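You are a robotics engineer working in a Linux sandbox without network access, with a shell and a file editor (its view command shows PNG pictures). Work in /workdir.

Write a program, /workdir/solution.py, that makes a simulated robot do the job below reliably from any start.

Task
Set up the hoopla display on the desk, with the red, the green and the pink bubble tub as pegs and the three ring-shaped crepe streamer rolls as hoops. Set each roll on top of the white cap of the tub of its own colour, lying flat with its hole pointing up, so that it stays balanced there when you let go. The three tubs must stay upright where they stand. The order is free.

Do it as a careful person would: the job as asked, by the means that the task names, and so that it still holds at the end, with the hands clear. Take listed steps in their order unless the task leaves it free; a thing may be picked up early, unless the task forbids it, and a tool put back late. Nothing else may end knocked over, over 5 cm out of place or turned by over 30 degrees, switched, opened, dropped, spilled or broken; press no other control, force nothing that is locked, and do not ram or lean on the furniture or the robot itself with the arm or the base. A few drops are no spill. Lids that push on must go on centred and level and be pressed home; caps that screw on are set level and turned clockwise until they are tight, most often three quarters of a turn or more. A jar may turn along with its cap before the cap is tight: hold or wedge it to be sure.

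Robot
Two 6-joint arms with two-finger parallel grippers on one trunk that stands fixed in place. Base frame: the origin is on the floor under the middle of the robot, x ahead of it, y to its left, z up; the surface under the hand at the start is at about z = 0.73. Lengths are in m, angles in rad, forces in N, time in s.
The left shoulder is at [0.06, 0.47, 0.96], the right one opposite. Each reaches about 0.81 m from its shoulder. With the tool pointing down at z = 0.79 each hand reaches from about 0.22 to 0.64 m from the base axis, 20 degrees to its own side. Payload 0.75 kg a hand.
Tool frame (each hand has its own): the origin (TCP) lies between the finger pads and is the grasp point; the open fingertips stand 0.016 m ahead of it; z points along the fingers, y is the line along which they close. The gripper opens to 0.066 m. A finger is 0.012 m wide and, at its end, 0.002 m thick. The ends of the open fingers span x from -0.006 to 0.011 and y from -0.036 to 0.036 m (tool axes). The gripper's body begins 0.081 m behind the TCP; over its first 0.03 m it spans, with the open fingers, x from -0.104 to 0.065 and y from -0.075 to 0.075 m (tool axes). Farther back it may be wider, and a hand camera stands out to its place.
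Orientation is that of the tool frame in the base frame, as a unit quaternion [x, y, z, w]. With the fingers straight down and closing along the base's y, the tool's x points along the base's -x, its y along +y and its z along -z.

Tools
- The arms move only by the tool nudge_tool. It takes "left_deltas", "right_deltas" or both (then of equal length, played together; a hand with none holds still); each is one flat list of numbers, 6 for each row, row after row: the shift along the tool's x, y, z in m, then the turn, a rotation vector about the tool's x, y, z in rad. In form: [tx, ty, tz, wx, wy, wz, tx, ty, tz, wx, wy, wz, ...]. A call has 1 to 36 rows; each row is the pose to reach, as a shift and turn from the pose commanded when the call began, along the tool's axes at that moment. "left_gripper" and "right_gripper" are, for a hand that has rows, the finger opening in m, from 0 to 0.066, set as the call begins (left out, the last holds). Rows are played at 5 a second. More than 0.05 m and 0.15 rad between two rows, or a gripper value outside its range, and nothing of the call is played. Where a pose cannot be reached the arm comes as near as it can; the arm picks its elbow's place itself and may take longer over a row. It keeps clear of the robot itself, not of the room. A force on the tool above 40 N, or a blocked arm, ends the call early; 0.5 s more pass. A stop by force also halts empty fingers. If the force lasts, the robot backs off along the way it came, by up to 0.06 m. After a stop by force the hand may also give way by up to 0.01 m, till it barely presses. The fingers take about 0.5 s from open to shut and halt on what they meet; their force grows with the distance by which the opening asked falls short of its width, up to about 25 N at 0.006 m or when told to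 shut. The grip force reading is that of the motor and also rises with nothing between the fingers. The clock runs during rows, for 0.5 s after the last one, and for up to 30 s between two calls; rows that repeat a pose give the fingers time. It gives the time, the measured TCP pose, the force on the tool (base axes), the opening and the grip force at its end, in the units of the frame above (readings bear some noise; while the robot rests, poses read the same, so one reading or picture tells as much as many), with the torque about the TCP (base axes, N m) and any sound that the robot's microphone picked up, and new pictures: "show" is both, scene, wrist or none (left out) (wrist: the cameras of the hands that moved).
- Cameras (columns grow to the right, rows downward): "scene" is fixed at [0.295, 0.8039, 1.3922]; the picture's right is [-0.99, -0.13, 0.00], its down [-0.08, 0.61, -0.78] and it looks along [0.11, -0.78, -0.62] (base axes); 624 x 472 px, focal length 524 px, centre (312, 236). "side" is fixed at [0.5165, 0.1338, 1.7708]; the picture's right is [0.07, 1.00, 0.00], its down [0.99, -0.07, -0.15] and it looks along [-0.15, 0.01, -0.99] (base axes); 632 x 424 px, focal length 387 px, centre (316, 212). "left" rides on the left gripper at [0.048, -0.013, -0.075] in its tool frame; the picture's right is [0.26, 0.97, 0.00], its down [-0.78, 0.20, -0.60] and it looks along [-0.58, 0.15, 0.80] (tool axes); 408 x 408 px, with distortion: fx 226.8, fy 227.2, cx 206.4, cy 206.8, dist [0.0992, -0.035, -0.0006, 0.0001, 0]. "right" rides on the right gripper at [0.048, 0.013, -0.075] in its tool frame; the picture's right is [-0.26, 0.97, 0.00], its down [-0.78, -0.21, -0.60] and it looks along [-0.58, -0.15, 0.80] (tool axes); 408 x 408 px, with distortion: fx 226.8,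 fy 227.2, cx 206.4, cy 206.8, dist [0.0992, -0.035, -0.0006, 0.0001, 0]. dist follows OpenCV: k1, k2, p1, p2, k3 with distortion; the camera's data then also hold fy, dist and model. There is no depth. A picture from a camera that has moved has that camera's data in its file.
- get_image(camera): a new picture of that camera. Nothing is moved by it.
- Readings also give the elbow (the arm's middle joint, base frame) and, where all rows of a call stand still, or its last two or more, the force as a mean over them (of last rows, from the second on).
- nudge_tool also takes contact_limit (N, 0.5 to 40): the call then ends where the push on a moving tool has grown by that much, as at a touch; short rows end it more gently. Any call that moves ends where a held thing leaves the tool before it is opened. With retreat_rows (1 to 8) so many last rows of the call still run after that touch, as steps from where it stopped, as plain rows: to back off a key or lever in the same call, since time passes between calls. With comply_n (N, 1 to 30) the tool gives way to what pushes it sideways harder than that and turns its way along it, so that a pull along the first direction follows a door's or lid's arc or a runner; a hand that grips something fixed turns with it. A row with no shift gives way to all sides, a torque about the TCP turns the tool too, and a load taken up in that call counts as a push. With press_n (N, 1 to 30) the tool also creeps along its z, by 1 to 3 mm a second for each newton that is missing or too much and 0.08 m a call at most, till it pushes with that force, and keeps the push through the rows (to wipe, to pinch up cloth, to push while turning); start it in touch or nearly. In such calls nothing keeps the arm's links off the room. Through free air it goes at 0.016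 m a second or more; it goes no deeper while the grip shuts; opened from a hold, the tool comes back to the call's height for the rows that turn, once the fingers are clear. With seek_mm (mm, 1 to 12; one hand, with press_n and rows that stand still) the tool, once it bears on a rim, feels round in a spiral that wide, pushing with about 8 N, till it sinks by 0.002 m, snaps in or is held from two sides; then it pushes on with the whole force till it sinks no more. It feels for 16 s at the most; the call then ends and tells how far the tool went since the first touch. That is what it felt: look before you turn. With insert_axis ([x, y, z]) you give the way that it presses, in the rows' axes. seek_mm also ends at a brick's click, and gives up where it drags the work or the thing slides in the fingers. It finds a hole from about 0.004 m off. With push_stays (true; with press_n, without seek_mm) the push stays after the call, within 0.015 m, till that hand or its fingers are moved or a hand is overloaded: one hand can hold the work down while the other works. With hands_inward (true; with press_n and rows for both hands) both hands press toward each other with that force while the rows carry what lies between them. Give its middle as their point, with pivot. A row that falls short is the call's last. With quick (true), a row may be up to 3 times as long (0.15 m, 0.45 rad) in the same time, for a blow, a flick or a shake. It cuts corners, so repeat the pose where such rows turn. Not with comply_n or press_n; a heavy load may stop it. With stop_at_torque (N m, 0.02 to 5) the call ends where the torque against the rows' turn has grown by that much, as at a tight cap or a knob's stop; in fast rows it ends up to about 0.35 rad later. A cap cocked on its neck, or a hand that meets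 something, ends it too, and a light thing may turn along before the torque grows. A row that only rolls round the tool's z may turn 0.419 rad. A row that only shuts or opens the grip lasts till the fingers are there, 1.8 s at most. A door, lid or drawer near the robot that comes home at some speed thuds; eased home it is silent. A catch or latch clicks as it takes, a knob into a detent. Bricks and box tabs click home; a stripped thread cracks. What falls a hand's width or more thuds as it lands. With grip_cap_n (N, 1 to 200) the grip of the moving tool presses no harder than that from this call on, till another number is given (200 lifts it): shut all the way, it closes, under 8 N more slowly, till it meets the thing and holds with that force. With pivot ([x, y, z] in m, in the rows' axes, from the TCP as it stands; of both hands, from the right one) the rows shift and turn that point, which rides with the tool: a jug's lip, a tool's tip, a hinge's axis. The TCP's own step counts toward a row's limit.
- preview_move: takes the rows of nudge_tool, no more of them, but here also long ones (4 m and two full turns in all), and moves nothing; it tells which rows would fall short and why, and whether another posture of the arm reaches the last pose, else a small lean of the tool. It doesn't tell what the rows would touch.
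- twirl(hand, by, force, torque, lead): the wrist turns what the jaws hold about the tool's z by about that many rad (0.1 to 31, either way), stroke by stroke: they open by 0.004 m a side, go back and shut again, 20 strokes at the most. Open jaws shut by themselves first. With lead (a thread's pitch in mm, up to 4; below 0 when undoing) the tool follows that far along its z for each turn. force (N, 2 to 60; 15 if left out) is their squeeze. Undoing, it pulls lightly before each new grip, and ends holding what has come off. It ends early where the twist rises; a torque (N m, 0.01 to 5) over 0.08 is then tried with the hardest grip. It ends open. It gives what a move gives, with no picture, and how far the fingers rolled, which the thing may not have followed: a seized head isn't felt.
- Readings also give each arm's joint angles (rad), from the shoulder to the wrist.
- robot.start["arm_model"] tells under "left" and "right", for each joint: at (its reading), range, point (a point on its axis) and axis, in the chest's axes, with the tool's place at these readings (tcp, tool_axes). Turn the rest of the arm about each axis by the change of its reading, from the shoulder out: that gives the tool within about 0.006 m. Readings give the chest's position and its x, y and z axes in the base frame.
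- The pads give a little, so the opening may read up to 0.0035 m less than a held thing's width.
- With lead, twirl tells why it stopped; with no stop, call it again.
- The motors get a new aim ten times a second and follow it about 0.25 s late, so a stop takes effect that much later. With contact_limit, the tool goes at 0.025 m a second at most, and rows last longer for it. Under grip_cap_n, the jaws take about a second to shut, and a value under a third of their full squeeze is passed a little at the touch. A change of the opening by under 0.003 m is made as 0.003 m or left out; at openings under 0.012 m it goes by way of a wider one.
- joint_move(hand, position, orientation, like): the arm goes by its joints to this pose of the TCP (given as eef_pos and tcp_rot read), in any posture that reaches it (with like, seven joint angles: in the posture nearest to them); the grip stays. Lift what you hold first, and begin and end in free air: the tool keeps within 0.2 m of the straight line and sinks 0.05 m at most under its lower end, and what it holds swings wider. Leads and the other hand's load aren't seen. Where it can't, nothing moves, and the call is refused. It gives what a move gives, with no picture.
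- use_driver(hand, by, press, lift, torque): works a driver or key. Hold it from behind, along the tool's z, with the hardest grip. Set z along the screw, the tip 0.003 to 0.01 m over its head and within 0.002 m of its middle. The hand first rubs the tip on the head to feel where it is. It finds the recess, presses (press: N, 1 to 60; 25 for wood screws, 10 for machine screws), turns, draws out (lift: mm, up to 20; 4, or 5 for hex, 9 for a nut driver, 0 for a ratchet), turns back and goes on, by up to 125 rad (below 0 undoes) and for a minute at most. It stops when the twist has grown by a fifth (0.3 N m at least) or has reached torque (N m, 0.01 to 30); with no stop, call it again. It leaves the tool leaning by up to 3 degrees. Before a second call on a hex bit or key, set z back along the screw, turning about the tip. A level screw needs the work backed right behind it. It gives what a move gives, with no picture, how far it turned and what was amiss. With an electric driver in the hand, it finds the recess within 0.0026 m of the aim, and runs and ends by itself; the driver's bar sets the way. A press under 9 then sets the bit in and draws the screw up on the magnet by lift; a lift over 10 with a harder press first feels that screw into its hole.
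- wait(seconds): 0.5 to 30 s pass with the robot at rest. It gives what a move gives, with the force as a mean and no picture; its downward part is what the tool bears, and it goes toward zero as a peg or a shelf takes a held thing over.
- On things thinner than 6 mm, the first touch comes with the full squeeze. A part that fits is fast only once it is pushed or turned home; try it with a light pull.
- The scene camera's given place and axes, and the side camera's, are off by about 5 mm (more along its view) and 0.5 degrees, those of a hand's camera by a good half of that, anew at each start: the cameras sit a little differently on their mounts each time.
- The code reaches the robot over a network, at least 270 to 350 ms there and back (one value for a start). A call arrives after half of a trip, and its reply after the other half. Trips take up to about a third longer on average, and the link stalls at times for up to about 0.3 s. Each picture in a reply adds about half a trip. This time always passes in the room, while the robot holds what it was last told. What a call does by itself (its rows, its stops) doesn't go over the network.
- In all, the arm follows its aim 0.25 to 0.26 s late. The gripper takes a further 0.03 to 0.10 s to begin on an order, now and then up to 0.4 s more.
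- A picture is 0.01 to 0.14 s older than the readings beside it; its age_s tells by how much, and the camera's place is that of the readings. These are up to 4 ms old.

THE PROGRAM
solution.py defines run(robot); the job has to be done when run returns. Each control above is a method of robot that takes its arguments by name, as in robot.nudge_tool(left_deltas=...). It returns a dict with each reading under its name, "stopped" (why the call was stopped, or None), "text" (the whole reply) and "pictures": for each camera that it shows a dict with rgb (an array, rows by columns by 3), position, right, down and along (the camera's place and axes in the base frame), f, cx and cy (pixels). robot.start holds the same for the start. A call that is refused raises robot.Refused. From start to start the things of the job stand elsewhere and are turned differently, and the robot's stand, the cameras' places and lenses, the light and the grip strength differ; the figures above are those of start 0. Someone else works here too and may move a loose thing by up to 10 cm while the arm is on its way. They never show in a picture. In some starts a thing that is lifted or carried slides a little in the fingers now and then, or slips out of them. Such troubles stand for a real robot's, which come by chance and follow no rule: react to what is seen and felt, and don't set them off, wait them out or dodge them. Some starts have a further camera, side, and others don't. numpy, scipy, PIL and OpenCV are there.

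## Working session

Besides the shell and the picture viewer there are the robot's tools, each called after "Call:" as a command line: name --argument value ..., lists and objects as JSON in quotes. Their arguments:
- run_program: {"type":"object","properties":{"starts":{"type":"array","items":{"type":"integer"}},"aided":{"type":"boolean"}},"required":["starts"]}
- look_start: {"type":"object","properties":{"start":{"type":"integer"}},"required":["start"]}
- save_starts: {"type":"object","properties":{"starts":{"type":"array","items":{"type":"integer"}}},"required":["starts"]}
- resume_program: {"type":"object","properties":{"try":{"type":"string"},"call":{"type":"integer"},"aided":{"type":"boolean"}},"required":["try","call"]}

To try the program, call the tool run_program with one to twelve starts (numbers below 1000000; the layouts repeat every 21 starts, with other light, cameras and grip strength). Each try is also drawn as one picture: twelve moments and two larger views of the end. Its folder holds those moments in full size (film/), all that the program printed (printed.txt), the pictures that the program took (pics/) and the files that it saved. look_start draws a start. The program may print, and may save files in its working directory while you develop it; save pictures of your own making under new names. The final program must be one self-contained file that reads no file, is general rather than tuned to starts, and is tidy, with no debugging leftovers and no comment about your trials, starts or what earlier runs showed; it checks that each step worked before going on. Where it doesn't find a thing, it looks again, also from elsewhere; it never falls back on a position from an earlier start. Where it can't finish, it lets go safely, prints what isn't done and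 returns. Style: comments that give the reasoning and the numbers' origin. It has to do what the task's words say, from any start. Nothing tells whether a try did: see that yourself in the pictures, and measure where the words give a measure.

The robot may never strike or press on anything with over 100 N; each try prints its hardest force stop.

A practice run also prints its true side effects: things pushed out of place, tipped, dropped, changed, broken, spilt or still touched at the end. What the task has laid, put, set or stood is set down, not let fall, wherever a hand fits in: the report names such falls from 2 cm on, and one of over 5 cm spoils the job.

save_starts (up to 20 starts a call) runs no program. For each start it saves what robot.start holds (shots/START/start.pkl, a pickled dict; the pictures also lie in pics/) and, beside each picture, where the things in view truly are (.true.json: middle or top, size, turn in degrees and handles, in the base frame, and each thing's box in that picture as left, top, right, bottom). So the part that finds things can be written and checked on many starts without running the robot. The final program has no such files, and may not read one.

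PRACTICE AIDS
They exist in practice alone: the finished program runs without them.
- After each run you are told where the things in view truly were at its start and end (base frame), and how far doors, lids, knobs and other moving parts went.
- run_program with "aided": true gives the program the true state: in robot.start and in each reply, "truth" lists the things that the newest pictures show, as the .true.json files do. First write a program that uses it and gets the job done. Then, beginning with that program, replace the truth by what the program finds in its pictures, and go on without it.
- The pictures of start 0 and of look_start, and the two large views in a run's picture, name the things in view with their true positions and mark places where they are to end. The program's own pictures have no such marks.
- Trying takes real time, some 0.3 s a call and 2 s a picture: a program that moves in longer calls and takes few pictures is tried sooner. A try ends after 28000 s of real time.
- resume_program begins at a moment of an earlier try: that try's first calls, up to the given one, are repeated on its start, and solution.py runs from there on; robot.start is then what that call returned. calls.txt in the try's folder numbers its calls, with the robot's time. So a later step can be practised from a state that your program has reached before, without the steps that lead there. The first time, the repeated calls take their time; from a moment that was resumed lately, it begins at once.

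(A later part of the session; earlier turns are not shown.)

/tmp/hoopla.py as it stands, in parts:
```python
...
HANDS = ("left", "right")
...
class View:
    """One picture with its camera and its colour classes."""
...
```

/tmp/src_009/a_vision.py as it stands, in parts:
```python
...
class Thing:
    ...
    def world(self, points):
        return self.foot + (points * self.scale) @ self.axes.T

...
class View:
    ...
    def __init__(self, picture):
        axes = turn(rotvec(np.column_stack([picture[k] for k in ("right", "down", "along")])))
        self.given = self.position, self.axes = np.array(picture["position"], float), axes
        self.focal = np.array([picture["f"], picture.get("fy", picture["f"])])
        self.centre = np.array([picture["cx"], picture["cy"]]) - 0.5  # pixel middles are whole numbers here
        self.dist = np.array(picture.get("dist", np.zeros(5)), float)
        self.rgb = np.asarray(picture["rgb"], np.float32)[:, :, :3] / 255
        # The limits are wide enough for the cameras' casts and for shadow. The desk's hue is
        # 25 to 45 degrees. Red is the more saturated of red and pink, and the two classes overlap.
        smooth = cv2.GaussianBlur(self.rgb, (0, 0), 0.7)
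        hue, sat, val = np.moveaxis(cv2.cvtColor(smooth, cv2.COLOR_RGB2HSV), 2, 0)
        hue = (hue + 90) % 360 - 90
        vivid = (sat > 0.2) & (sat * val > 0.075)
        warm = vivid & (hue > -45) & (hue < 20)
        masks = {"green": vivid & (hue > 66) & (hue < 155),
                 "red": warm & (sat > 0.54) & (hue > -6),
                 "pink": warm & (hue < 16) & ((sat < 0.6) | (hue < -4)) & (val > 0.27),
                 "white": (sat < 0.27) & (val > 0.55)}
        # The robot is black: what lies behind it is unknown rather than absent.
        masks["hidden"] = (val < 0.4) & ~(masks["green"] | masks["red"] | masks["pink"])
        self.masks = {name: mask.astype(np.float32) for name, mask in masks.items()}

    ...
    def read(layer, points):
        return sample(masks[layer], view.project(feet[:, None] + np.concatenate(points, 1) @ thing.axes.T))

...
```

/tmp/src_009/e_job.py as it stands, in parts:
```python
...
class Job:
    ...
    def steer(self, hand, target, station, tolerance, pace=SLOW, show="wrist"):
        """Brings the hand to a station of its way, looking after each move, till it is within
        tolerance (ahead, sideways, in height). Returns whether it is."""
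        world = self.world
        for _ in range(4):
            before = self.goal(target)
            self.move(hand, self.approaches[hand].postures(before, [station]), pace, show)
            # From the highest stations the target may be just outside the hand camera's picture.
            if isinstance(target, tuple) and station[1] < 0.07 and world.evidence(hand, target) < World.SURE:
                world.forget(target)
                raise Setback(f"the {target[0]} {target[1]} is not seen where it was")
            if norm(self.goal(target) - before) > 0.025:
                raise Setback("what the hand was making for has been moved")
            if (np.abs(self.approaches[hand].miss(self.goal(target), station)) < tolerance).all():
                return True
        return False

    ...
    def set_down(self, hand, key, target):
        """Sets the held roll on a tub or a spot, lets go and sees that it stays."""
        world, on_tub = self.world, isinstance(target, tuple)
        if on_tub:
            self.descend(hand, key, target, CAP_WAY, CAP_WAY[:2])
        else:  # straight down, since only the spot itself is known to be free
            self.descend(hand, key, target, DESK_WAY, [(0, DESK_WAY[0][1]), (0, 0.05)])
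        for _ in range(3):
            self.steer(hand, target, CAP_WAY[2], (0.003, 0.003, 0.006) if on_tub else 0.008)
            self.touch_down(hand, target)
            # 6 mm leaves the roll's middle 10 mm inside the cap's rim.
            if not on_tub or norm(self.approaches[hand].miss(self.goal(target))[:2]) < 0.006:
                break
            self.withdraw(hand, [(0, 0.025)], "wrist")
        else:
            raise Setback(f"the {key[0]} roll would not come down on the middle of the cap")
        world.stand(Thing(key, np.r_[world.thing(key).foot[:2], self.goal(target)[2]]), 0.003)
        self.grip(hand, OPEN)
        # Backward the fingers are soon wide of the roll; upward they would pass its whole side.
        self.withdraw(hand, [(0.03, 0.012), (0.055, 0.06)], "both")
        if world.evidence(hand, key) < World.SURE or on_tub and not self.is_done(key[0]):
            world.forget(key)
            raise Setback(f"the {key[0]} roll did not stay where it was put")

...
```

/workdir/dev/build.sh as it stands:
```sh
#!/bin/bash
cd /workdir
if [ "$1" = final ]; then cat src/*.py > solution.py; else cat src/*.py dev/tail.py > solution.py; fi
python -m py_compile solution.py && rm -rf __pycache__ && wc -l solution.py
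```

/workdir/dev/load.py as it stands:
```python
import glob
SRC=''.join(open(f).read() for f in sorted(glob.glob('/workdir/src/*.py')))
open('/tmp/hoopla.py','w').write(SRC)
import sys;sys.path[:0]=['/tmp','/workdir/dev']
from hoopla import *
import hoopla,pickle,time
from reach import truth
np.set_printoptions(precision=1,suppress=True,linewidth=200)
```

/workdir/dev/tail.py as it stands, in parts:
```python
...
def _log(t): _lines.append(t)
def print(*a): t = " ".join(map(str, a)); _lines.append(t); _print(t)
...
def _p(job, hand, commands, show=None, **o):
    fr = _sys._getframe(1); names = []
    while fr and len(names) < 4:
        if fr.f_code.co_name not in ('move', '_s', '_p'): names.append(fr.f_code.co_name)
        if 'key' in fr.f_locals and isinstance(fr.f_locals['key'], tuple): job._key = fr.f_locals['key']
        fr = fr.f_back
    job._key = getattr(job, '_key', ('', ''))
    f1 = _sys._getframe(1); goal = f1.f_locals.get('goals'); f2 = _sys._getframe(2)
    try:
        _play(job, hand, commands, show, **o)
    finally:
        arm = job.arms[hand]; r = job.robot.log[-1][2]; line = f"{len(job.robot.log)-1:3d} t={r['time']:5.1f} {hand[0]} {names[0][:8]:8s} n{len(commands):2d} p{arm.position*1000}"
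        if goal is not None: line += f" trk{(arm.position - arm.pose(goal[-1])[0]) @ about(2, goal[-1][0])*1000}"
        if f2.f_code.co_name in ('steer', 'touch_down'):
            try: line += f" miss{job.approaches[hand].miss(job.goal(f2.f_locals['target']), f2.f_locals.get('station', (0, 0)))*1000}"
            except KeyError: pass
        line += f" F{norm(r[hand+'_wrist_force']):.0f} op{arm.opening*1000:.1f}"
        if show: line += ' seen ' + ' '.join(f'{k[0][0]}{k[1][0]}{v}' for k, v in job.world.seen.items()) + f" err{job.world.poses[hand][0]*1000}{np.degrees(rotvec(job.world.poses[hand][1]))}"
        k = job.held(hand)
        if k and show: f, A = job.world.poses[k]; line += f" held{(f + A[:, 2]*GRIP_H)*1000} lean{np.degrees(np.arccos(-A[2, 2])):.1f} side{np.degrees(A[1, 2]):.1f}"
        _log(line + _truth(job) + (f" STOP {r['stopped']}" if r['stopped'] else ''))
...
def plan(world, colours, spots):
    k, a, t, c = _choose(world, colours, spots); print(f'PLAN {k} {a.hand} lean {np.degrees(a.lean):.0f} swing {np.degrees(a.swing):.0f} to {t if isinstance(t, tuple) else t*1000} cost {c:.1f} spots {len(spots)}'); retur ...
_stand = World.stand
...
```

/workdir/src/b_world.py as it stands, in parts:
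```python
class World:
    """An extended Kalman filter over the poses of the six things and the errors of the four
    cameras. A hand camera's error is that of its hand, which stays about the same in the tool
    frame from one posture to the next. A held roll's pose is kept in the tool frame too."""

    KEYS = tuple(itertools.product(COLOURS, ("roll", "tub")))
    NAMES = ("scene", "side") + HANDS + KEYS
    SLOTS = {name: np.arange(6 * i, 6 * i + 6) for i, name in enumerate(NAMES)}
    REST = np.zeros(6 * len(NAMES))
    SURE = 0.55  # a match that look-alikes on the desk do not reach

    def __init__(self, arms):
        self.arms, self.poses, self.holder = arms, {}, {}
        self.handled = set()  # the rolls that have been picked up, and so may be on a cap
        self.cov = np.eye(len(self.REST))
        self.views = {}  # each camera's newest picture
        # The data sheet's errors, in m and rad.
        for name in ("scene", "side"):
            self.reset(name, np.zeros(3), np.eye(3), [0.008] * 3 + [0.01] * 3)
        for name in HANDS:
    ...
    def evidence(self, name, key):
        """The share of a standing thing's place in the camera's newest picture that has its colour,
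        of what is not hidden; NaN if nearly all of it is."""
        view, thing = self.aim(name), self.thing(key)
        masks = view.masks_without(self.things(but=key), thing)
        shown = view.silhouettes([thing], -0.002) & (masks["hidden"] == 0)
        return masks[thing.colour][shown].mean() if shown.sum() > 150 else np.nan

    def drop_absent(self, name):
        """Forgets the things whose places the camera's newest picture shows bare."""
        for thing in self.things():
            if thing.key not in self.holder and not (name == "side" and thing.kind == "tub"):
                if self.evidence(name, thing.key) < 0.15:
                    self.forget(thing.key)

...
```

View /workdir/m.png

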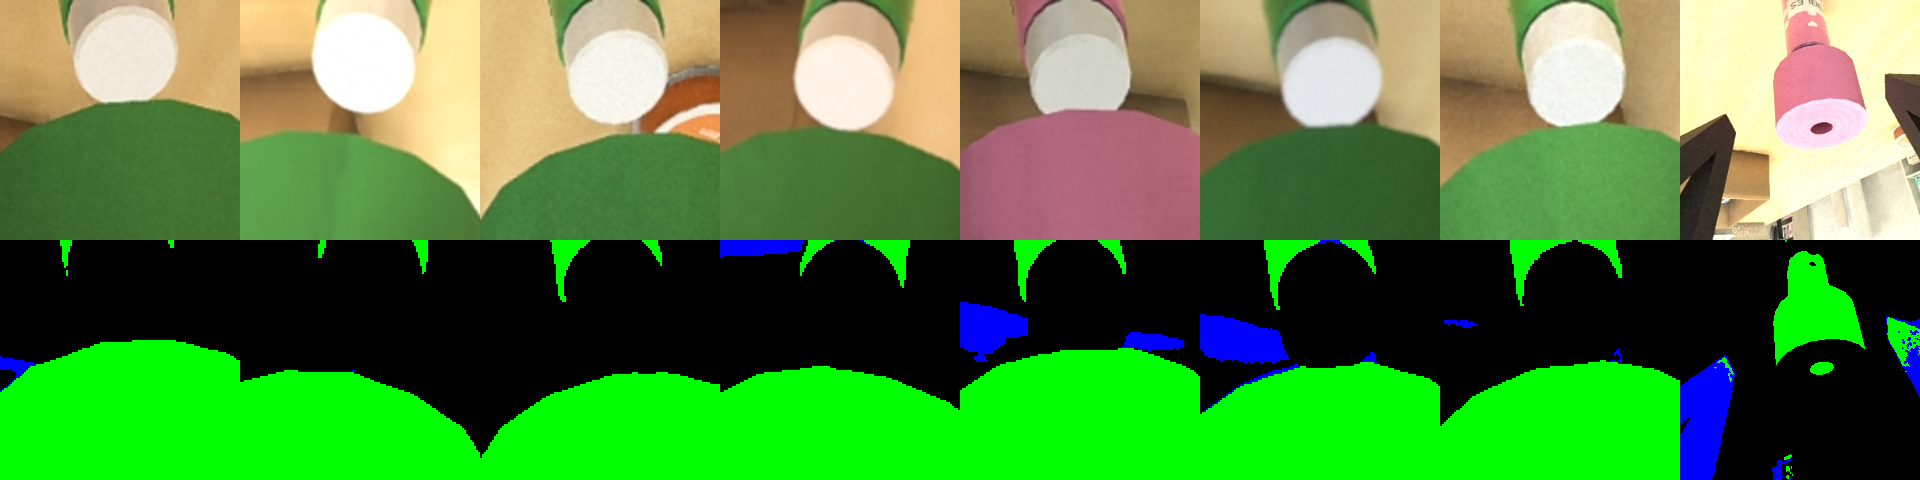

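```bash
cd /workdir/dev && python - <<'EOF'
from load import *
log=pickle.load(open('../runs/008_start16/log.pkl','rb'))
P=log[58][2]['pictures'];h=[k for k in P if k in HANDS][0];v=View(P[h]);hsv=cv2.cvtColor(v.rgb,cv2.COLOR_RGB2HSV)
np.set_printoptions(precision=2)
print(v.rgb[175:182,200:230].mean((0,1)),hsv[175:182,200:230].mean((0,1)), v.rgb[130:150,200:220].mean((0,1)),hsv[130:150,200:220].mean((0,1)))
# how common are magenta pixels elsewhere?
import glob
for f in sorted(glob.glob('../runs/00[89]_start*/log.pkl')):
    d=pickle.load(open(f,'rb'))[0][2];out=[]
    for n,p in d['pictures'].items():
        v=View(p);H,S,V=np.moveaxis(cv2.cvtColor(cv2.GaussianBlur(v.rgb,(0,0),.7),cv2.COLOR_RGB2HSV),2,0);H=(H+90)%360-90
        out.append((n,int(((H>-65)&(H<=-45)&(S>.15)&(V>.6)).sum())))
    print(f.split('/')[2],out)
EOF
```

```text
[1.   0.85 0.94] [322.18   0.15   1.  ] [0.91 0.52 0.6 ] [346.83   0.44   0.91]
008_start10 [('scene', 0), ('right', 0), ('left', 0), ('side', 0)]
008_start11 [('scene', 0), ('right', 0), ('left', 0), ('side', 0)]
008_start12 [('scene', 0), ('right', 8), ('left', 7), ('side', 0)]
008_start13 [('scene', 0), ('right', 14), ('left', 0), ('side', 0)]
008_start14 [('scene', 0), ('right', 3), ('left', 0), ('side', 0)]
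008_start15 [('scene', 0), ('right', 13), ('left', 0), ('side', 0)]
008_start16 [('scene', 0), ('right', 22), ('left', 0), ('side', 1)]
008_start2 [('scene', 2), ('right', 10), ('left', 1), ('side', 0)]
008_start4 [('scene', 0), ('right', 20), ('left', 0), ('side', 3)]
008_start7 [('scene', 5), ('right', 10), ('left', 0), ('side', 0)]
008_start8 [('scene', 0), ('right', 4), ('left', 7), ('side', 12)]
008_start9 [('scene', 0), ('right', 20), ('left', 0), ('side', 2)]
009_start1001 [('scene', 0), ('right', 2), ('left', 0), ('side', 0)]
009_start17 [('scene', 0), ('right', 12), ('left', 0), ('side', 7)]
009_start18 [('scene', 0), ('right', 0), ('left', 0), ('side', 1)]
009_start19 [('scene', 0), ('right', 15), ('left', 0), ('side', 9)]
009_start20 [('scene', 0), ('right', 10), ('left', 0), ('side', 0)]
009_start2002 [('scene', 0), ('right', 0), ('left', 0), ('side', 0)]
009_start22 [('scene', 0), ('right', 27), ('left', 0), ('side', 0)]
009_start3003 [('scene', 0), ('right', 15), ('left', 0), ('side', 0)]
009_start4004 [('scene', 0), ('right', 0), ('left', 0), ('side', 0)]
009_start5005 [('scene', 0), ('right', 5), ('left', 0), ('side', 0)]
009_start6006 [('scene', 8), ('right', 11), ('left', 0), ('side', 0)]
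009_start7007 [('scene', 9), ('right', 10), ('left', 0), ('side', 0)]
```

```bash
cd /workdir && python - <<'EOF'
def edit(p,pairs):
    s=open(p).read()
    for a,b in pairs:
        assert s.count(a)==1,a
        s=s.replace(a,b)
    open(p,'w').write(s)
edit('src/a_vision.py',[('''        masks = {"green": vivid''','''        washed = (hue > -62) & (hue < -15) & (sat > 0.11) & (val > 0.9)  # pink in an overexposed picture
        masks = {"green": vivid'''),
('''((sat < 0.6) | (hue < -4)) & (val > 0.27),''','''((sat < 0.6) | (hue < -4)) & (val > 0.27) | washed,''')])
edit('src/b_world.py',[('''        """The share of a standing thing's place in the camera's newest picture that has its colour,
        of what is not hidden; NaN if nearly all of it is."""''','''        """The share of a standing thing's place in the camera's newest picture that has its colour.
        What is hidden or white (cap, label, glare) does not count; NaN if too little is left."""'''),
('''(masks["hidden"] == 0)''','''(masks["hidden"] + masks["white"] == 0)''')])
edit('src/e_job.py',[('''            if isinstance(target, tuple) and station[1] < 0.07 and world.evidence(hand, target) < World.SURE:
''','''            if isinstance(target, tuple) and station[1] < 0.07 and not world.confirms(hand, target):
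'''),('''world.evidence(hand, key) < World.SURE or''','''not world.confirms(hand, key) or''')])
edit('src/b_world.py',[('''    def drop_absent(''','''    def confirms(self, name, key):
        """A roll has to show plainly. A tub, which the held roll may hide, must just not be absent."""
        share = self.evidence(name, key)
        return share > 0.7 if key[1] == "roll" else not share < self.BARE

    def drop_absent('''),('''< 0.15:''','''< self.BARE:'''),
('''    SURE = 0.55  # a match that look-alikes on the desk do not reach
''','''    SURE = 0.55  # a match that look-alikes on the desk do not reach
    BARE = 0.15  # a place with less of a thing's colour than this does not hold the thing
''')])
EOF
ls shots | wc -l; ls dev; cd dev; export OMP_NUM_THREADS=1 OPENBLAS_NUM_THREADS=1; python t_filter.py 007 008 009 | cut -c1-250
```

```text
21
an1.py
build.sh
calib.py
colstat.py
colstat2.py
dbg.py
ex.py
explib.py
kin.py
load.py
mock.py
old_vision.py
reach.py
replay.py
showlog.py
slides.py
stats.py
t_desk.py
t_detect.py
t_filter.py
t_held.py
t_held2.py
t_plan.py
t_scores.py
t_var.py
tail.py
tips.py
v1.py
v2.py
v3.py
v4.py
pick red 100 0 [  8.5  27.3 100.  100. ] [('007_start11', 57), ('008_start7', 7)]
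pick green 106 0 [  0.    5.1 100.  100. ] [('008_start14', 22), ('009_start7007', 22)]
pick pink 105 0 [ 87.4  87.5  99.6 100. ] []
after red 28 0 [ 99.8  99.9 100.  100. ] []
after green 31 0 [100. 100. 100. 100.] []
after pink 32 0 [ 85.   89.6 100.  100. ] []
sceneroll red 62 0 [ 95.9  98.3 100.  100. ] []
sceneroll green 73 0 [ 99.   99.4 100.  100. ] []
sceneroll pink 73 0 [ 98.   98.7  99.9 100. ] []
scenetub red 73 0 [48.8 48.9 63.7 83.5] []
scenetub green 73 1 [49.8 54.2 67.9 92.5] [('008_start8', 60)]
scenetub pink 73 0 [55.2 59.  68.8 90.3] []
sideroll red 62 0 [ 95.8  96.8  98.8 100. ] []
sideroll green 73 0 [ 98.5  99.2 100.  100. ] []
sideroll pink 73 0 [ 97.2  97.2  99.8 100. ] []
red   0 28 mean [-0.2 -0.1  0.1] std [1.3 2.1 1.2] max [4.  7.9 3.1] seen [48.  52.1 71.9] match [ 6. 17. 38.]
red   1 28 mean [ 0.3 -0.   0.3] std [0.8 0.8 0.9] max [3.4 1.7 2.4] seen [50.6 57.7 77.7] match [ 1. 25. 33.]
red   2 35 mean [0.3 0.1 0.2] std [0.9 0.7 0.8] max [3.6 1.6 2. ] seen [43.1 66.4 78.1] match [-0. 18. 28.]
red   3 28 mean [0.4 0.4 0.8] std [1.3 0.9 0.8] max [3.7 1.9 2.5] seen [47.5 65.5 84.3] match [-2. 15. 25.]
green 0 28 mean [-0.3 -0.  -0.4] std [1.1 0.6 0.9] max [3.8 1.4 3. ] seen [10.2 42.7 89.9] match [17. 22. 38.]
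green 1 28 mean [-0.2  0.  -0.4] std [0.7 0.5 0.9] max [2.1 0.8 2.5] seen [34.7 59.9 88.8] match [ 0.  5. 34.]
green 2 29 mean [-0.2  0.1 -0.2] std [0.7 0.6 0.6] max [2.2 2.4 1.6] seen [80.7 88.  96.1] match [ 6. 16. 31.]
green 3 28 mean [-0.1  0.3  0.4] std [0.7 0.7 0.9] max [1.8 2.2 1.9] seen [84.5 93.4 98.6] match [19. 22. 29.]
pink  0 28 mean [-0.4 -0.  -0.3] std [1.1 1.1 1.1] max [2.2 3.3 3.4] seen [31.8 60.6 90.8] match [19. 25. 34.]
pink  1 28 mean [-0.3  0.1 -0.3] std [0.6 0.5 1. ] max [1.7 1.6 2.6] seen [45.9 75.2 95. ] match [ 6. 20. 38.]
pink  2 31 mean [-0.3  0.2 -0.5] std [0.7 0.4 1. ] max [2.2 1.2 2.5] seen [57.2 78.9 97.4] match [12. 16. 31.]
pink  3 28 mean [-0.3  0.   0.1] std [0.9 0.6 1.1] max [2.4 1.2 1.9] seen [53.8 73.2 97.3] match [ 9. 16. 25.]
rms [0.85, 0.61, 0.91]
```

```bash
cd /workdir && cat > dev/ed.py <<'EOF'
def edit(p,pairs):
    p='/workdir/'+p;s=open(p).read()
    for a,b in pairs:
        assert s.count(a)==1,a
        s=s.replace(a,b)
    open(p,'w').write(s)
EOF
cd dev && python - <<'EOF'
from ed import edit
edit('src/e_job.py',[('''            # From the highest stations the target may be just outside the hand camera's picture.
            if isinstance(target, tuple) and station[1] < 0.07 and not world.confirms(hand, target):
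''','''            # From higher up a roll may be outside the hand camera's picture, and of a tub only the cap shows.
            near = isinstance(target, tuple) and station[1] < (0.07 if target[1] == "roll" else 0.02)
            if near and not world.confirms(hand, target):
''')])
edit('dev/tail.py',[("""' seen ' + ' '.join(f'{k[0][0]}{k[1][0]}{v}' for k, v in job.world.seen.items())""","""' seen ' + ' '.join(f'{k[0][0]}{k[1][0]}{job.world.evidence(hand, k)*100:.0f}' for k in job.world.KEYS if k in job.world.poses and k[0] == job._key[0] and k not in job.world.holder)""")])
EOF
export OMP_NUM_THREADS=1 OPENBLAS_NUM_THREADS=1; (python mock.py tub 0 1 2 3 4 5 6 > /tmp/m1.txt 2>&1 &  python mock.py slip 0 1 2 3 4 5 6 > /tmp/m2.txt 2>&1; wait); cat /tmp/m1.txt /tmp/m2.txt | cut -c1-400
```

```text
Planning anew: what the hand was making for has been moved.
All three rolls stand on their tubs.
0 [4.1, 2.2, 3.5] calls 73 pics 77 t 202 gap (14, "('green', 'roll')") 20
    shoved ('red', 'tub'); red let go -0.2 mm over tub, off 4.1, tilt 0.4; green let go -0.1 mm over tub, off 2.2, tilt 0.3; pink let go -0.1 mm over desk, off 0.0, tilt 0.1; pink let go -0.0 mm over tub, off 3.5, tilt 0.1
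Planning anew: what the hand was making for has been moved.
All three rolls stand on their tubs.
1 [2.2, 1.5, 1.7] calls 62 pics 61 t 159 gap (19, "('pink', 'tub')") 12
    shoved ('green', 'tub'); green let go -0.1 mm over tub, off 1.5, tilt 0.3; red let go -0.1 mm over tub, off 2.2, tilt 0.2; pink let go -0.0 mm over tub, off 1.7, tilt 0.0
Planning anew: what the hand was making for has been moved.
All three rolls stand on their tubs.
2 [2.2, 5.0, 1.6] calls 57 pics 60 t 153 gap (12, "('red', 'roll')") 11
    shoved ('pink', 'tub'); pink let go -0.2 mm over tub, off 1.6, tilt 0.3; red let go -0.2 mm over tub, off 2.2, tilt 0.4; green let go -0.1 mm over tub, off 5.0, tilt 0.3
Planning anew: what the hand was making for has been moved.
All three rolls stand on their tubs.
3 [2.4, 1.1, 1.7] calls 58 pics 57 t 162 gap (15, "('green', 'tub')") 12
    shoved ('pink', 'tub'); pink let go -0.1 mm over tub, off 1.7, tilt 0.2; green let go -0.1 mm over tub, off 1.1, tilt 0.2; red let go -0.0 mm over tub, off 2.4, tilt 0.0
Planning anew: what the hand was making for has been moved.
All three rolls stand on their tubs.
4 [1.1, 2.0, 1.7] calls 61 pics 61 t 158 gap (16, "('pink', 'roll')") 13
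    shoved ('green', 'tub'); green let go -0.3 mm over tub, off 2.0, tilt 0.5; pink let go -0.2 mm over tub, off 1.7, tilt 0.4; red let go -0.0 mm over tub, off 1.1, tilt 0.1
Planning anew: what the hand was making for has been moved.
All three rolls stand on their tubs.
5 [1.9, 3.0, 2.6] calls 56 pics 58 t 155 gap (17, "('green', 'tub')") 13
    shoved ('green', 'tub'); green let go -0.2 mm over tub, off 3.0, tilt 0.4; red let go -0.2 mm over tub, off 1.9, tilt 0.3; pink let go -0.2 mm over tub, off 2.6, tilt 0.3
Planning anew: what the hand was making for has been moved.
All three rolls stand on their tubs.
6 [2.2, 3.0, 3.1] calls 59 pics 63 t 158 gap (17, "('red', 'tub')") 14
    shoved ('green', 'tub'); green let go -0.3 mm over tub, off 3.0, tilt 0.5; pink let go -0.4 mm over tub, off 3.1, tilt 0.7; red let go -0.2 mm over tub, off 2.2, tilt 0.5
Planning anew: the red roll is not in the fingers.
Planning anew: no hand can get the red roll to its tub.
Planning anew: no hand can get the red roll to its tub.
Not done: no roll on the tub in red.
0 [115.6, 3.4, 3.7] calls 66 pics 74 t 188 gap (15, "('green', 'tub')") 24
    red let go 187.8 mm over desk, off 0.0, tilt 0.4; green let go -0.1 mm over tub, off 3.4, tilt 0.2; pink let go -0.1 mm over desk, off 0.0, tilt 0.2; pink let go -0.2 mm over tub, off 3.7, tilt 0.3
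Planning anew: the green roll is not in the fingers.
All three rolls stand on their tubs.
1 [3.0, 2.0, 3.5] calls 65 pics 67 t 180 gap (17, "('green', 'tub')") 14
    green let go 180.4 mm over desk, off 0.0, tilt 1.5; green let go -0.3 mm over tub, off 2.0, tilt 0.6; red let go -0.0 mm over tub, off 3.0, tilt 0.1; pink let go -0.2 mm over tub, off 3.5, tilt 0.4
Planning anew: the pink roll is not in the fingers.
All three rolls stand on their tubs.
2 [1.3, 0.8, 1.1] calls 67 pics 69 t 178 gap (17, "('red', 'tub')") 14
    pink let go 193.2 mm over desk, off 0.0, tilt 0.3; pink let go -0.4 mm over tub, off 1.1, tilt 0.8; red let go -0.2 mm over tub, off 1.3, tilt 0.3; green let go -0.4 mm over tub, off 0.8, tilt 0.7
Planning anew: the pink roll is not in the fingers.
All three rolls stand on their tubs.
3 [3.5, 1.2, 2.3] calls 65 pics 66 t 179 gap (14, "('green', 'tub')") 15
    pink let go 179.5 mm over desk, off 0.0, tilt 1.3; pink let go -0.0 mm over tub, off 2.3, tilt 0.4; green let go 0.2 mm over tub, off 1.2, tilt 0.1; red let go -0.1 mm over tub, off 3.5, tilt 0.2
Planning anew: the green roll is not in the fingers.
All three rolls stand on their tubs.
4 [1.8, 2.7, 3.5] calls 64 pics 68 t 174 gap (16, "('pink', 'tub')") 16
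    green let go 154.6 mm over desk, off 0.0, tilt 1.8; green let go -0.2 mm over tub, off 2.7, tilt 0.5; pink let go -0.1 mm over tub, off 3.5, tilt 0.2; red let go -0.1 mm over tub, off 1.8, tilt 0.2
Planning anew: the green roll is not in the fingers.
All three rolls stand on their tubs.
5 [1.5, 1.3, 2.7] calls 71 pics 67 t 194 gap (16, "('pink', 'tub')") 15
    green let go 154.4 mm over desk, off 0.0, tilt 16.5; green let go -0.2 mm over tub, off 1.3, tilt 0.4; red let go -0.1 mm over tub, off 1.5, tilt 0.3; pink let go -0.1 mm over tub, off 2.7, tilt 0.3
Planning anew: the green roll is not in the fingers.
All three rolls stand on their tubs.
6 [4.9, 1.1, 3.3] calls 86 pics 87 t 236 gap (11, "('green', 'roll')") 23
    green let go 148.0 mm over desk, off 0.0, tilt 1.0; green let go -0.2 mm over tub, off 1.1, tilt 0.3; pink let go -0.2 mm over tub, off 3.3, tilt 0.5; red let go -0.1 mm over desk, off 0.0, tilt 0.2; red let go -0.3 mm over tub, off 4.9, tilt 0.6
```

```bash
cd /workdir && dev/build.sh && python -c "
import random
random.seed(5)
L=[0,14,1,2,3,4,5,6,7,8,9,10,11,12,13,15,16,17,18,19,20,0,14,13]
S=[21*random.randrange(500,45000)+l for l in L];print(S[:12],S[12:])"
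```

```text
1117 solution.py
[867762, 362054, 503917, 907853, 739959, 50404, 651320, 353247, 903658, 81866, 226368, 166309] [522176, 656052, 349852, 534528, 758851, 150839, 800391, 353659, 28559, 308763, 572222, 395149]
```

Call:
run_program --starts '[867762,362054,503917,907853,739959,50404,651320,353247,903658,81866,226368,166309]' --aided true

```text
start 867762: the program ran to its end; ended at 242 s after 78 calls; force stops 0; side effects: none; picture: runs/010_start867762/film.png
truly, at the start (base frame, m): crepe streamer roll middle [0.398, 0.245, 0.752], turned 22.0 degrees; bubble tub middle [0.328, 0.385, 0.782], turned -93.0 degrees; crepe streamer roll middle [0.401, 0.093, 0.752], turned 45.0 degrees; bubble tub middle [0.701, 0.217, 0.782], turned -141.0 degrees; crepe streamer roll middle [0.49, -0.157, 0.752], turned -45.0 degrees; bubble tub middle [0.544, 0.106, 0.782], turned -176.0 degrees
truly, at the end (base frame, m): crepe streamer roll middle [0.326, 0.385, 0.857], turned 37.0 degrees; bubble tub middle [0.328, 0.385, 0.782], turned -93.0 degrees; crepe streamer roll middle [0.699, 0.216, 0.857], turned 73.0 degrees; bubble tub middle [0.701, 0.217, 0.782], turned -141.0 degrees; crepe streamer roll middle [0.545, 0.107, 0.857], turned -6.0 degrees; bubble tub middle [0.544, 0.106, 0.782], turned -176.0 degrees
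truly, parts that move: second chair seat turns from 0 (shut) to 360 (open) degrees: 0 at the start, 0 to 0 on the way, 0 at the end
PLAN ('red', 'roll') left lean 21 swing 0 to ('red', 'tub') cost 1.4 spots 88
PLAN ('green', 'roll') left lean 39 swing 0 to ('green', 'tub') cost 0.9 spots 88
MOVED ('green', 'roll') [-43.5  16.5   0. ]
Planning anew: what the hand was making for has been moved.
PLAN ('green', 'roll') left lean 39 swing 0 to ('green', 'tub') cost 0.9 spots 88
PLAN ('pink', 'roll') right lean 33 swing 0 to [ 360. -120.  730.] cost 8.0 spots 88
PLAN ('pink', 'roll') left lean 33 swing 0 to ('pink', 'tub') cost 0.0 spots 88
All three rolls stand on their tubs.

start 362054: the program ran to its end; ended at 171 s after 57 calls; force stops 0; side effects: none; picture: runs/010_start362054/film.png
truly, at the start (base frame, m): crepe streamer roll middle [0.491, 0.158, 0.752], turned 103.0 degrees; bubble tub middle [0.379, 0.253, 0.782], turned 126.0 degrees; crepe streamer roll middle [0.374, 0.063, 0.752], turned -172.0 degrees; bubble tub middle [0.522, -0.019, 0.782], turned 78.0 degrees; crepe streamer roll middle [0.376, -0.061, 0.752], turned -7.0 degrees; bubble tub middle [0.653, -0.131, 0.782], turned 149.0 degrees; ribbon spool middle [0.67, 0.289, 0.743], turned -90.0 degrees
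truly, at the end (base frame, m): crepe streamer roll middle [0.379, 0.253, 0.857], turned 28.0 degrees; bubble tub middle [0.379, 0.253, 0.782], turned 127.0 degrees; crepe streamer roll middle [0.521, -0.018, 0.857], turned 171.0 degrees; bubble tub middle [0.522, -0.019, 0.782], turned 78.0 degrees; crepe streamer roll middle [0.652, -0.132, 0.857], turned -37.0 degrees; bubble tub middle [0.653, -0.131, 0.782], turned 149.0 degrees
PLAN ('pink', 'roll') right lean 39 swing 0 to ('pink', 'tub') cost 1.5 spots 88
PLAN ('green', 'roll') right lean 33 swing 0 to ('green', 'tub') cost 0.0 spots 88
PLAN ('red', 'roll') left lean 27 swing 90 to ('red', 'tub') cost 2.3 spots 88
All three rolls stand on their tubs.

start 503917: the program ran to its end; ended at 163 s after 56 calls; force stops 0; side effects: none; picture: runs/010_start503917/film.png
truly, at the start (base frame, m): crepe streamer roll middle [0.415, 0.228, 0.752], turned 108.0 degrees; bubble tub middle [0.349, 0.094, 0.782], turned -11.0 degrees; crepe streamer roll middle [0.371, -0.078, 0.752], turned 0.0 degrees; bubble tub middle [0.493, 0.051, 0.782], turned 89.0 degrees; crepe streamer roll middle [0.434, -0.159, 0.752], turned 80.0 degrees; bubble tub middle [0.607, -0.135, 0.782], turned -179.0 degrees; ribbon spool middle [0.554, 0.21, 0.743], turned -90.0 degrees
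truly, at the end (base frame, m): crepe streamer roll middle [0.349, 0.091, 0.857], turned 93.0 degrees; bubble tub middle [0.349, 0.094, 0.782], turned -11.0 degrees; crepe streamer roll middle [0.493, 0.051, 0.857], turned 18.0 degrees; bubble tub middle [0.493, 0.051, 0.782], turned 89.0 degrees; crepe streamer roll middle [0.607, -0.134, 0.857], turned 76.0 degrees; bubble tub middle [0.607, -0.135, 0.782], turned -179.0 degrees
PLAN ('green', 'roll') left lean 33 swing 0 to ('green', 'tub') cost 0.2 spots 83
PLAN ('red', 'roll') left lean 33 swing 0 to ('red', 'tub') cost 0.0 spots 83
PLAN ('pink', 'roll') right lean 33 swing 0 to ('pink', 'tub') cost 0.0 spots 83
All three rolls stand on their tubs.

start 907853: the program ran to its end; ended at 169 s after 57 calls; force stops 0; side effects: none; picture: runs/010_start907853/film.png
truly, at the start (base frame, m): crepe streamer roll middle [0.517, 0.086, 0.752], turned 44.0 degrees; bubble tub middle [0.38, 0.117, 0.782], turned 172.0 degrees; crepe streamer roll middle [0.496, -0.188, 0.752], turned -155.0 degrees; bubble tub middle [0.579, 0.008, 0.782], turned 94.0 degrees; crepe streamer roll middle [0.454, -0.376, 0.752], turned 146.0 degrees; bubble tub middle [0.657, -0.327, 0.782], turned 49.0 degrees
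truly, at the end (base frame, m): crepe streamer roll middle [0.382, 0.118, 0.857], turned 71.0 degrees; bubble tub middle [0.38, 0.117, 0.782], turned 172.0 degrees; crepe streamer roll middle [0.579, 0.006, 0.857], turned -146.0 degrees; bubble tub middle [0.579, 0.008, 0.782], turned 94.0 degrees; crepe streamer roll middle [0.658, -0.326, 0.857], turned 147.0 degrees; bubble tub middle [0.657, -0.327, 0.782], turned 49.0 degrees
truly, parts that move: second chair seat turns from 0 (shut) to 360 (open) degrees: 0 at the start, 0 to 0 on the way, 0 at the end
PLAN ('pink', 'roll') right lean 33 swing 0 to ('pink', 'tub') cost 0.0 spots 88
PLAN ('red', 'roll') left lean 27 swing -40 to ('red', 'tub') cost 1.2 spots 88
PLAN ('green', 'roll') right lean 45 swing 0 to ('green', 'tub') cost 2.6 spots 88
All three rolls stand on their tubs.

start 739959: the program ran to its end; ended at 195 s after 63 calls; force stops 0; side effects: none; picture: runs/010_start739959/film.png
truly, at the start (base frame, m): crepe streamer roll middle [0.299, 0.155, 0.752], turned -79.0 degrees; bubble tub middle [0.295, -0.002, 0.782], turned 110.0 degrees; crepe streamer roll middle [0.33, -0.087, 0.752], turned -119.0 degrees; bubble tub middle [0.408, -0.086, 0.782], turned 116.0 degrees; crepe streamer roll middle [0.412, -0.293, 0.752], turned -149.0 degrees; bubble tub middle [0.483, -0.177, 0.782], turned -50.0 degrees; ribbon spool middle [0.543, 0.16, 0.743], turned -90.0 degrees
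truly, at the end (base frame, m): crepe streamer roll middle [0.294, -0.001, 0.857], turned -97.0 degrees; bubble tub middle [0.295, -0.002, 0.782], turned 110.0 degrees; crepe streamer roll middle [0.407, -0.085, 0.857], turned -124.0 degrees; bubble tub middle [0.408, -0.086, 0.782], turned 116.0 degrees; crepe streamer roll middle [0.482, -0.179, 0.857], turned -139.0 degrees; bubble tub middle [0.483, -0.177, 0.782], turned -50.0 degrees
truly, parts that move: second chair seat turns from 0 (shut) to 360 (open) degrees: 0 at the start, 0 to 0 on the way, 0 at the end
PLAN ('pink', 'roll') right lean 33 swing 0 to ('pink', 'tub') cost 0.0 spots 75
PLAN ('green', 'roll') right lean 27 swing 0 to ('green', 'tub') cost 1.1 spots 75
PLAN ('red', 'roll') left lean 33 swing -130 to ('red', 'tub') cost 2.6 spots 75
MOVED ('red', 'roll') [27.  40.5  0. ]
Planning anew: what the hand was making for has been moved.
PLAN ('red', 'roll') left lean 27 swing 0 to ('red', 'tub') cost 1.0 spots 75
All three rolls stand on their tubs.

start 50404: the program ran to its end; ended at 175 s after 58 calls; force stops 0; side effects: none; picture: runs/010_start50404/film.png
truly, at the start (base frame, m): crepe streamer roll middle [0.525, 0.221, 0.752], turned -81.0 degrees; bubble tub middle [0.434, 0.167, 0.782], turned 27.0 degrees; crepe streamer roll middle [0.361, -0.004, 0.752], turned -46.0 degrees; bubble tub middle [0.481, 0.012, 0.782], turned -127.0 degrees; crepe streamer roll middle [0.542, -0.218, 0.752], turned 84.0 degrees; bubble tub middle [0.612, -0.141, 0.782], turned 109.0 degrees
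truly, at the end (base frame, m): crepe streamer roll middle [0.434, 0.167, 0.857], turned -36.0 degrees; bubble tub middle [0.434, 0.167, 0.782], turned 27.0 degrees; crepe streamer roll middle [0.481, 0.012, 0.857], turned -44.0 degrees; bubble tub middle [0.481, 0.012, 0.782], turned -127.0 degrees; crepe streamer roll middle [0.611, -0.143, 0.857], turned 85.0 degrees; bubble tub middle [0.612, -0.141, 0.782], turned 109.0 degrees
truly, parts that move: second chair seat turns from 0 (shut) to 360 (open) degrees: 0 at the start, 0 to 0 on the way, 0 at the end
PLAN ('green', 'roll') left lean 33 swing 0 to ('green', 'tub') cost 0.0 spots 78
PLAN ('pink', 'roll') right lean 33 swing 0 to ('pink', 'tub') cost 0.0 spots 78
PLAN ('red', 'roll') left lean 27 swing -65 to ('red', 'tub') cost 2.0 spots 78
All three rolls stand on their tubs.

start 651320: the program ran to its end; ended at 188 s after 63 calls; force stops 0; side effects: none; picture: runs/010_start651320/film.png
truly, at the start (base frame, m): crepe streamer roll middle [0.468, -0.004, 0.752], turned 163.0 degrees; bubble tub middle [0.318, 0.212, 0.782], turned -47.0 degrees; crepe streamer roll middle [0.33, 0.109, 0.752], turned 105.0 degrees; bubble tub middle [0.54, 0.076, 0.782], turned -179.0 degrees; crepe streamer roll middle [0.407, -0.193, 0.752], turned -144.0 degrees; bubble tub middle [0.577, -0.04, 0.782], turned -81.0 degrees; ribbon spool middle [0.575, 0.21, 0.743], turned -90.0 degrees
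truly, at the end (base frame, m): crepe streamer roll middle [0.321, 0.215, 0.857], turned 133.0 degrees; bubble tub middle [0.318, 0.212, 0.782], turned -47.0 degrees; crepe streamer roll middle [0.54, 0.076, 0.857], turned 1.0 degrees; bubble tub middle [0.54, 0.076, 0.782], turned -179.0 degrees; crepe streamer roll middle [0.577, -0.04, 0.857], turned -141.0 degrees; bubble tub middle [0.577, -0.04, 0.782], turned -81.0 degrees
PLAN ('pink', 'roll') right lean 39 swing 0 to ('pink', 'tub') cost 0.5 spots 85
MOVED ('pink', 'roll') [ -3. -60.   0.]
Planning anew: what the hand was making for has been moved.
PLAN ('pink', 'roll') right lean 39 swing 0 to ('pink', 'tub') cost 0.5 spots 85
PLAN ('green', 'roll') left lean 27 swing 130 to ('green', 'tub') cost 2.9 spots 85
PLAN ('red', 'roll') left lean 33 swing 40 to ('red', 'tub') cost 1.3 spots 85
All three rolls stand on their tubs.

start 353247: the program ran to its end; ended at 235 s after 76 calls; force stops 0; side effects: none; picture: runs/010_start353247/film.png
truly, at the start (base frame, m): crepe streamer roll middle [0.624, 0.119, 0.752], turned -90.0 degrees; bubble tub middle [0.486, -0.11, 0.782], turned 60.0 degrees; crepe streamer roll middle [0.378, -0.052, 0.752], turned 5.0 degrees; bubble tub middle [0.521, -0.05, 0.782], turned 79.0 degrees; crepe streamer roll middle [0.591, -0.435, 0.752], turned 152.0 degrees; bubble tub middle [0.641, -0.17, 0.782], turned 97.0 degrees
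truly, at the end (base frame, m): crepe streamer roll middle [0.484, -0.112, 0.857], turned -128.0 degrees; bubble tub middle [0.486, -0.11, 0.782], turned 60.0 degrees; crepe streamer roll middle [0.522, -0.046, 0.857], turned -2.0 degrees; bubble tub middle [0.521, -0.05, 0.782], turned 79.0 degrees; crepe streamer roll middle [0.641, -0.17, 0.857], turned 177.0 degrees; bubble tub middle [0.641, -0.17, 0.782], turned 97.0 degrees
truly, parts that move: second chair seat turns from 0 (shut) to 360 (open) degrees: 0 at the start, 0 to 0 on the way, 0 at the end
PLAN ('green', 'roll') right lean 33 swing 0 to ('green', 'tub') cost 0.0 spots 71
PLAN ('pink', 'roll') right lean 33 swing 0 to ('pink', 'tub') cost 0.0 spots 71
PLAN ('red', 'roll') left lean 39 swing 0 to [ 360. -120.  730.] cost 8.1 spots 71
PLAN ('red', 'roll') right lean 33 swing 0 to ('red', 'tub') cost 0.0 spots 71
All three rolls stand on their tubs.

start 903658: the program ran to its end; ended at 200 s after 64 calls; force stops 0; side effects: none; picture: runs/010_start903658/film.png
truly, at the start (base frame, m): crepe streamer roll middle [0.388, 0.2, 0.752], turned -168.0 degrees; bubble tub middle [0.463, 0.031, 0.782], turned -130.0 degrees; crepe streamer roll middle [0.42, -0.051, 0.752], turned -151.0 degrees; bubble tub middle [0.65, -0.101, 0.782], turned -41.0 degrees; crepe streamer roll middle [0.287, -0.165, 0.752], turned 168.0 degrees; bubble tub middle [0.527, -0.126, 0.782], turned 22.0 degrees; ribbon spool middle [0.627, 0.21, 0.743], turned -90.0 degrees
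truly, at the end (base frame, m): crepe streamer roll middle [0.463, 0.031, 0.857], turned -179.0 degrees; bubble tub middle [0.463, 0.031, 0.782], turned -129.0 degrees; crepe streamer roll middle [0.65, -0.102, 0.857], turned -176.0 degrees; bubble tub middle [0.65, -0.101, 0.782], turned -41.0 degrees; crepe streamer roll middle [0.528, -0.126, 0.857], turned 34.0 degrees; bubble tub middle [0.527, -0.126, 0.782], turned 22.0 degrees
PLAN ('red', 'roll') left lean 33 swing 0 to ('red', 'tub') cost 0.0 spots 88
PLAN ('green', 'roll') right lean 45 swing 0 to ('green', 'tub') cost 3.8 spots 88
MOVED ('green', 'roll') [-34.5  42.    0. ]
Planning anew: what the hand was making for has been moved.
PLAN ('green', 'roll') right lean 45 swing 0 to ('green', 'tub') cost 2.6 spots 88
PLAN ('pink', 'roll') right lean 33 swing 130 to ('pink', 'tub') cost 2.5 spots 88
All three rolls stand on their tubs.

start 81866: the program ran to its end; ended at 170 s after 59 calls; force stops 0; side effects: none; picture: runs/010_start81866/film.png
truly, at the start (base frame, m): crepe streamer roll middle [0.522, 0.173, 0.752], turned 15.0 degrees; bubble tub middle [0.335, 0.069, 0.782], turned 52.0 degrees; crepe streamer roll middle [0.381, 0.204, 0.752], turned 99.0 degrees; bubble tub middle [0.642, 0.152, 0.782], turned -136.0 degrees; crepe streamer roll middle [0.323, -0.086, 0.752], turned 179.0 degrees; bubble tub middle [0.577, -0.158, 0.782], turned -106.0 degrees; ribbon spool middle [0.67, 0.3, 0.743], turned -90.0 degrees
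truly, at the end (base frame, m): crepe streamer roll middle [0.337, 0.07, 0.857], turned -4.0 degrees; bubble tub middle [0.335, 0.069, 0.782], turned 52.0 degrees; crepe streamer roll middle [0.643, 0.149, 0.857], turned 114.0 degrees; bubble tub middle [0.642, 0.152, 0.782], turned -136.0 degrees; crepe streamer roll middle [0.579, -0.159, 0.857], turned 131.0 degrees; bubble tub middle [0.577, -0.158, 0.782], turned -106.0 degrees
truly, parts that move: second chair seat turns from 0 (shut) to 360 (open) degrees: 0 at the start, 0 to 0 on the way, 0 at the end
PLAN ('green', 'roll') left lean 39 swing 0 to ('green', 'tub') cost 0.5 spots 87
PLAN ('red', 'roll') left lean 33 swing 0 to ('red', 'tub') cost 0.0 spots 87
PLAN ('pink', 'roll') right lean 27 swing 20 to ('pink', 'tub') cost 1.3 spots 87
Planning anew: the way in is not as free as it seemed.
PLAN ('pink', 'roll') right lean 21 swing 20 to ('pink', 'tub') cost 1.9 spots 87
All three rolls stand on their tubs.

start 226368: the program ran to its end; ended at 201 s after 64 calls; force stops 0; side effects: none; picture: runs/010_start226368/film.png
truly, at the start (base frame, m): crepe streamer roll middle [0.589, 0.306, 0.752], turned 97.0 degrees; bubble tub middle [0.489, 0.201, 0.782], turned -174.0 degrees; crepe streamer roll middle [0.377, 0.078, 0.752], turned -134.0 degrees; bubble tub middle [0.61, -0.04, 0.782], turned -166.0 degrees; crepe streamer roll middle [0.577, -0.248, 0.752], turned -97.0 degrees; bubble tub middle [0.523, -0.066, 0.782], turned 56.0 degrees
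truly, at the end (base frame, m): crepe streamer roll middle [0.488, 0.201, 0.857], turned 179.0 degrees; bubble tub middle [0.489, 0.201, 0.782], turned -174.0 degrees; crepe streamer roll middle [0.61, -0.042, 0.857], turned -157.0 degrees; bubble tub middle [0.61, -0.04, 0.782], turned -166.0 degrees; crepe streamer roll middle [0.521, -0.066, 0.857], turned -79.0 degrees; bubble tub middle [0.523, -0.066, 0.782], turned 56.0 degrees
truly, parts that move: second chair seat turns from 0 (shut) to 360 (open) degrees: 0 at the start, 0 to 0 on the way, 0 at the end
PLAN ('red', 'roll') left lean 33 swing 0 to ('red', 'tub') cost 0.0 spots 76
MOVED ('red', 'roll') [-24. -84.   0.]
Planning anew: what the hand was making for has been moved.
PLAN ('green', 'roll') right lean 45 swing 0 to ('green', 'tub') cost 4.0 spots 76
PLAN ('pink', 'roll') right lean 33 swing 0 to ('pink', 'tub') cost 0.0 spots 76
PLAN ('red', 'roll') left lean 27 swing -90 to ('red', 'tub') cost 5.5 spots 76
All three rolls stand on their tubs.

start 166309: the program ran to its end; ended at 187 s after 61 calls; force stops 0; side effects: none; picture: runs/010_start166309/film.png
truly, at the start (base frame, m): crepe streamer roll middle [0.478, 0.01, 0.752], turned -124.0 degrees; bubble tub middle [0.384, -0.097, 0.782], turned 28.0 degrees; crepe streamer roll middle [0.491, -0.137, 0.752], turned -1.0 degrees; bubble tub middle [0.596, -0.083, 0.782], turned 149.0 degrees; crepe streamer roll middle [0.427, -0.238, 0.752], turned -34.0 degrees; bubble tub middle [0.601, -0.303, 0.782], turned 173.0 degrees
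truly, at the end (base frame, m): crepe streamer roll middle [0.382, -0.096, 0.857], turned -138.0 degrees; bubble tub middle [0.384, -0.097, 0.782], turned 28.0 degrees; crepe streamer roll middle [0.598, -0.085, 0.857], turned -25.0 degrees; bubble tub middle [0.596, -0.083, 0.782], turned 149.0 degrees; crepe streamer roll middle [0.6, -0.301, 0.857], turned -52.0 degrees; bubble tub middle [0.601, -0.303, 0.782], turned 173.0 degrees
truly, parts that move: second chair seat turns from 0 (shut) to 360 (open) degrees: 0 at the start, 0 to 0 on the way, 0 at the end
PLAN ('pink', 'roll') right lean 33 swing 0 to ('pink', 'tub') cost 0.0 spots 77
PLAN ('green', 'roll') right lean 33 swing 40 to ('green', 'tub') cost 3.4 spots 77
MOVED ('green', 'roll') [37.5 27.   0. ]
Planning anew: what the hand was making for has been moved.
PLAN ('green', 'roll') right lean 33 swing 20 to ('green', 'tub') cost 1.2 spots 77
PLAN ('red', 'roll') left lean 33 swing 0 to ('red', 'tub') cost 0.0 spots 77
All three rolls stand on their tubs.
```

```bash
cd /workdir/dev && python stats.py 010; cat slides.py; python slides.py 010 | tail -40 | cut -c1-200
```

```text
36 off(2) est.err(3) miss(3) lean probes
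[-0.2 -0.  -0.   0.2  0.5 -1.5  0.2  1.5 32.3  1.3]
[1.3 1.5 0.6 0.9 1.  0.8 1.  0.7 5.8 0.5]
[ 3.5  4.2  1.6  3.2  2.6  3.1  1.9  3.3 44.8  3. ]
0 24 3 [ 0.7 -1.4  0.1  0.2 -0.1 -0.7 -0.9  2.  21.4  2.3]
24 30 7 [-0.2  0.4 -0.2  0.9  0.6 -1.5  0.8  1.4 26.5  1. ]
30 36 19 [-0.2  0.5 -0.   0.   0.6 -1.7  0.3  1.3 32.9  1.3]
36 42 4 [-0.1 -1.1  0.1  0.2  0.6 -1.4 -0.4  1.5 38.7  1. ]
42 50 3 [-1.  -1.3  0.  -0.1  0.4 -1.6 -0.6  2.1 44.6  1.7]
import sys,re,glob,numpy as np
for f in sorted(sum((glob.glob(f'/workdir/runs/{p}_start*/log.txt') for p in sys.argv[1:]),[])):
    prev=None
    for l in open(f):
        m=re.search(r'held\[([^]]*)\] lean(\S+) side(\S+)',l)
        if ' grip ' in l: prev=None
        if 'STOP' in l: print(f.split('/')[3],l[:60],l[l.index('STOP'):].strip())
        if m:
            v=np.r_[np.array(m[1].split(),float),float(m[2]),float(m[3])]
            ref=prev if prev is not None else np.r_[0,v[1],0,v[3],0]
            if np.linalg.norm((v-ref)[[0,2]])>(2.5 if prev is not None else 4.5) or abs(v-ref)[3:].max()>2.5: print(f.split('/')[3],l[:28],ref,'->',v,re.findall(r' t(\d+) ',l))
            prev=v
010_start503917  28 t= 86.4 l steer    n 9 p [ 0.4  1.2 -2.  32.7  0.1] -> [ 4.3  1.4  1.9 28.5  0.9] ['6', '0']
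010_start503917  29 t= 89.1 l steer    n 7 p [ 4.3  1.4  1.9 28.5  0.9] -> [ 7.4  1.2  7.1 23.7  0.3] ['6', '0']
```

```bash
cd /workdir/dev && python - <<'EOF'
from ed import edit
edit('dev/tail.py',[("print(f'PLAN","_log(f'PLAN")])
EOF
./build.sh
```

```text
1117 solution.py
```

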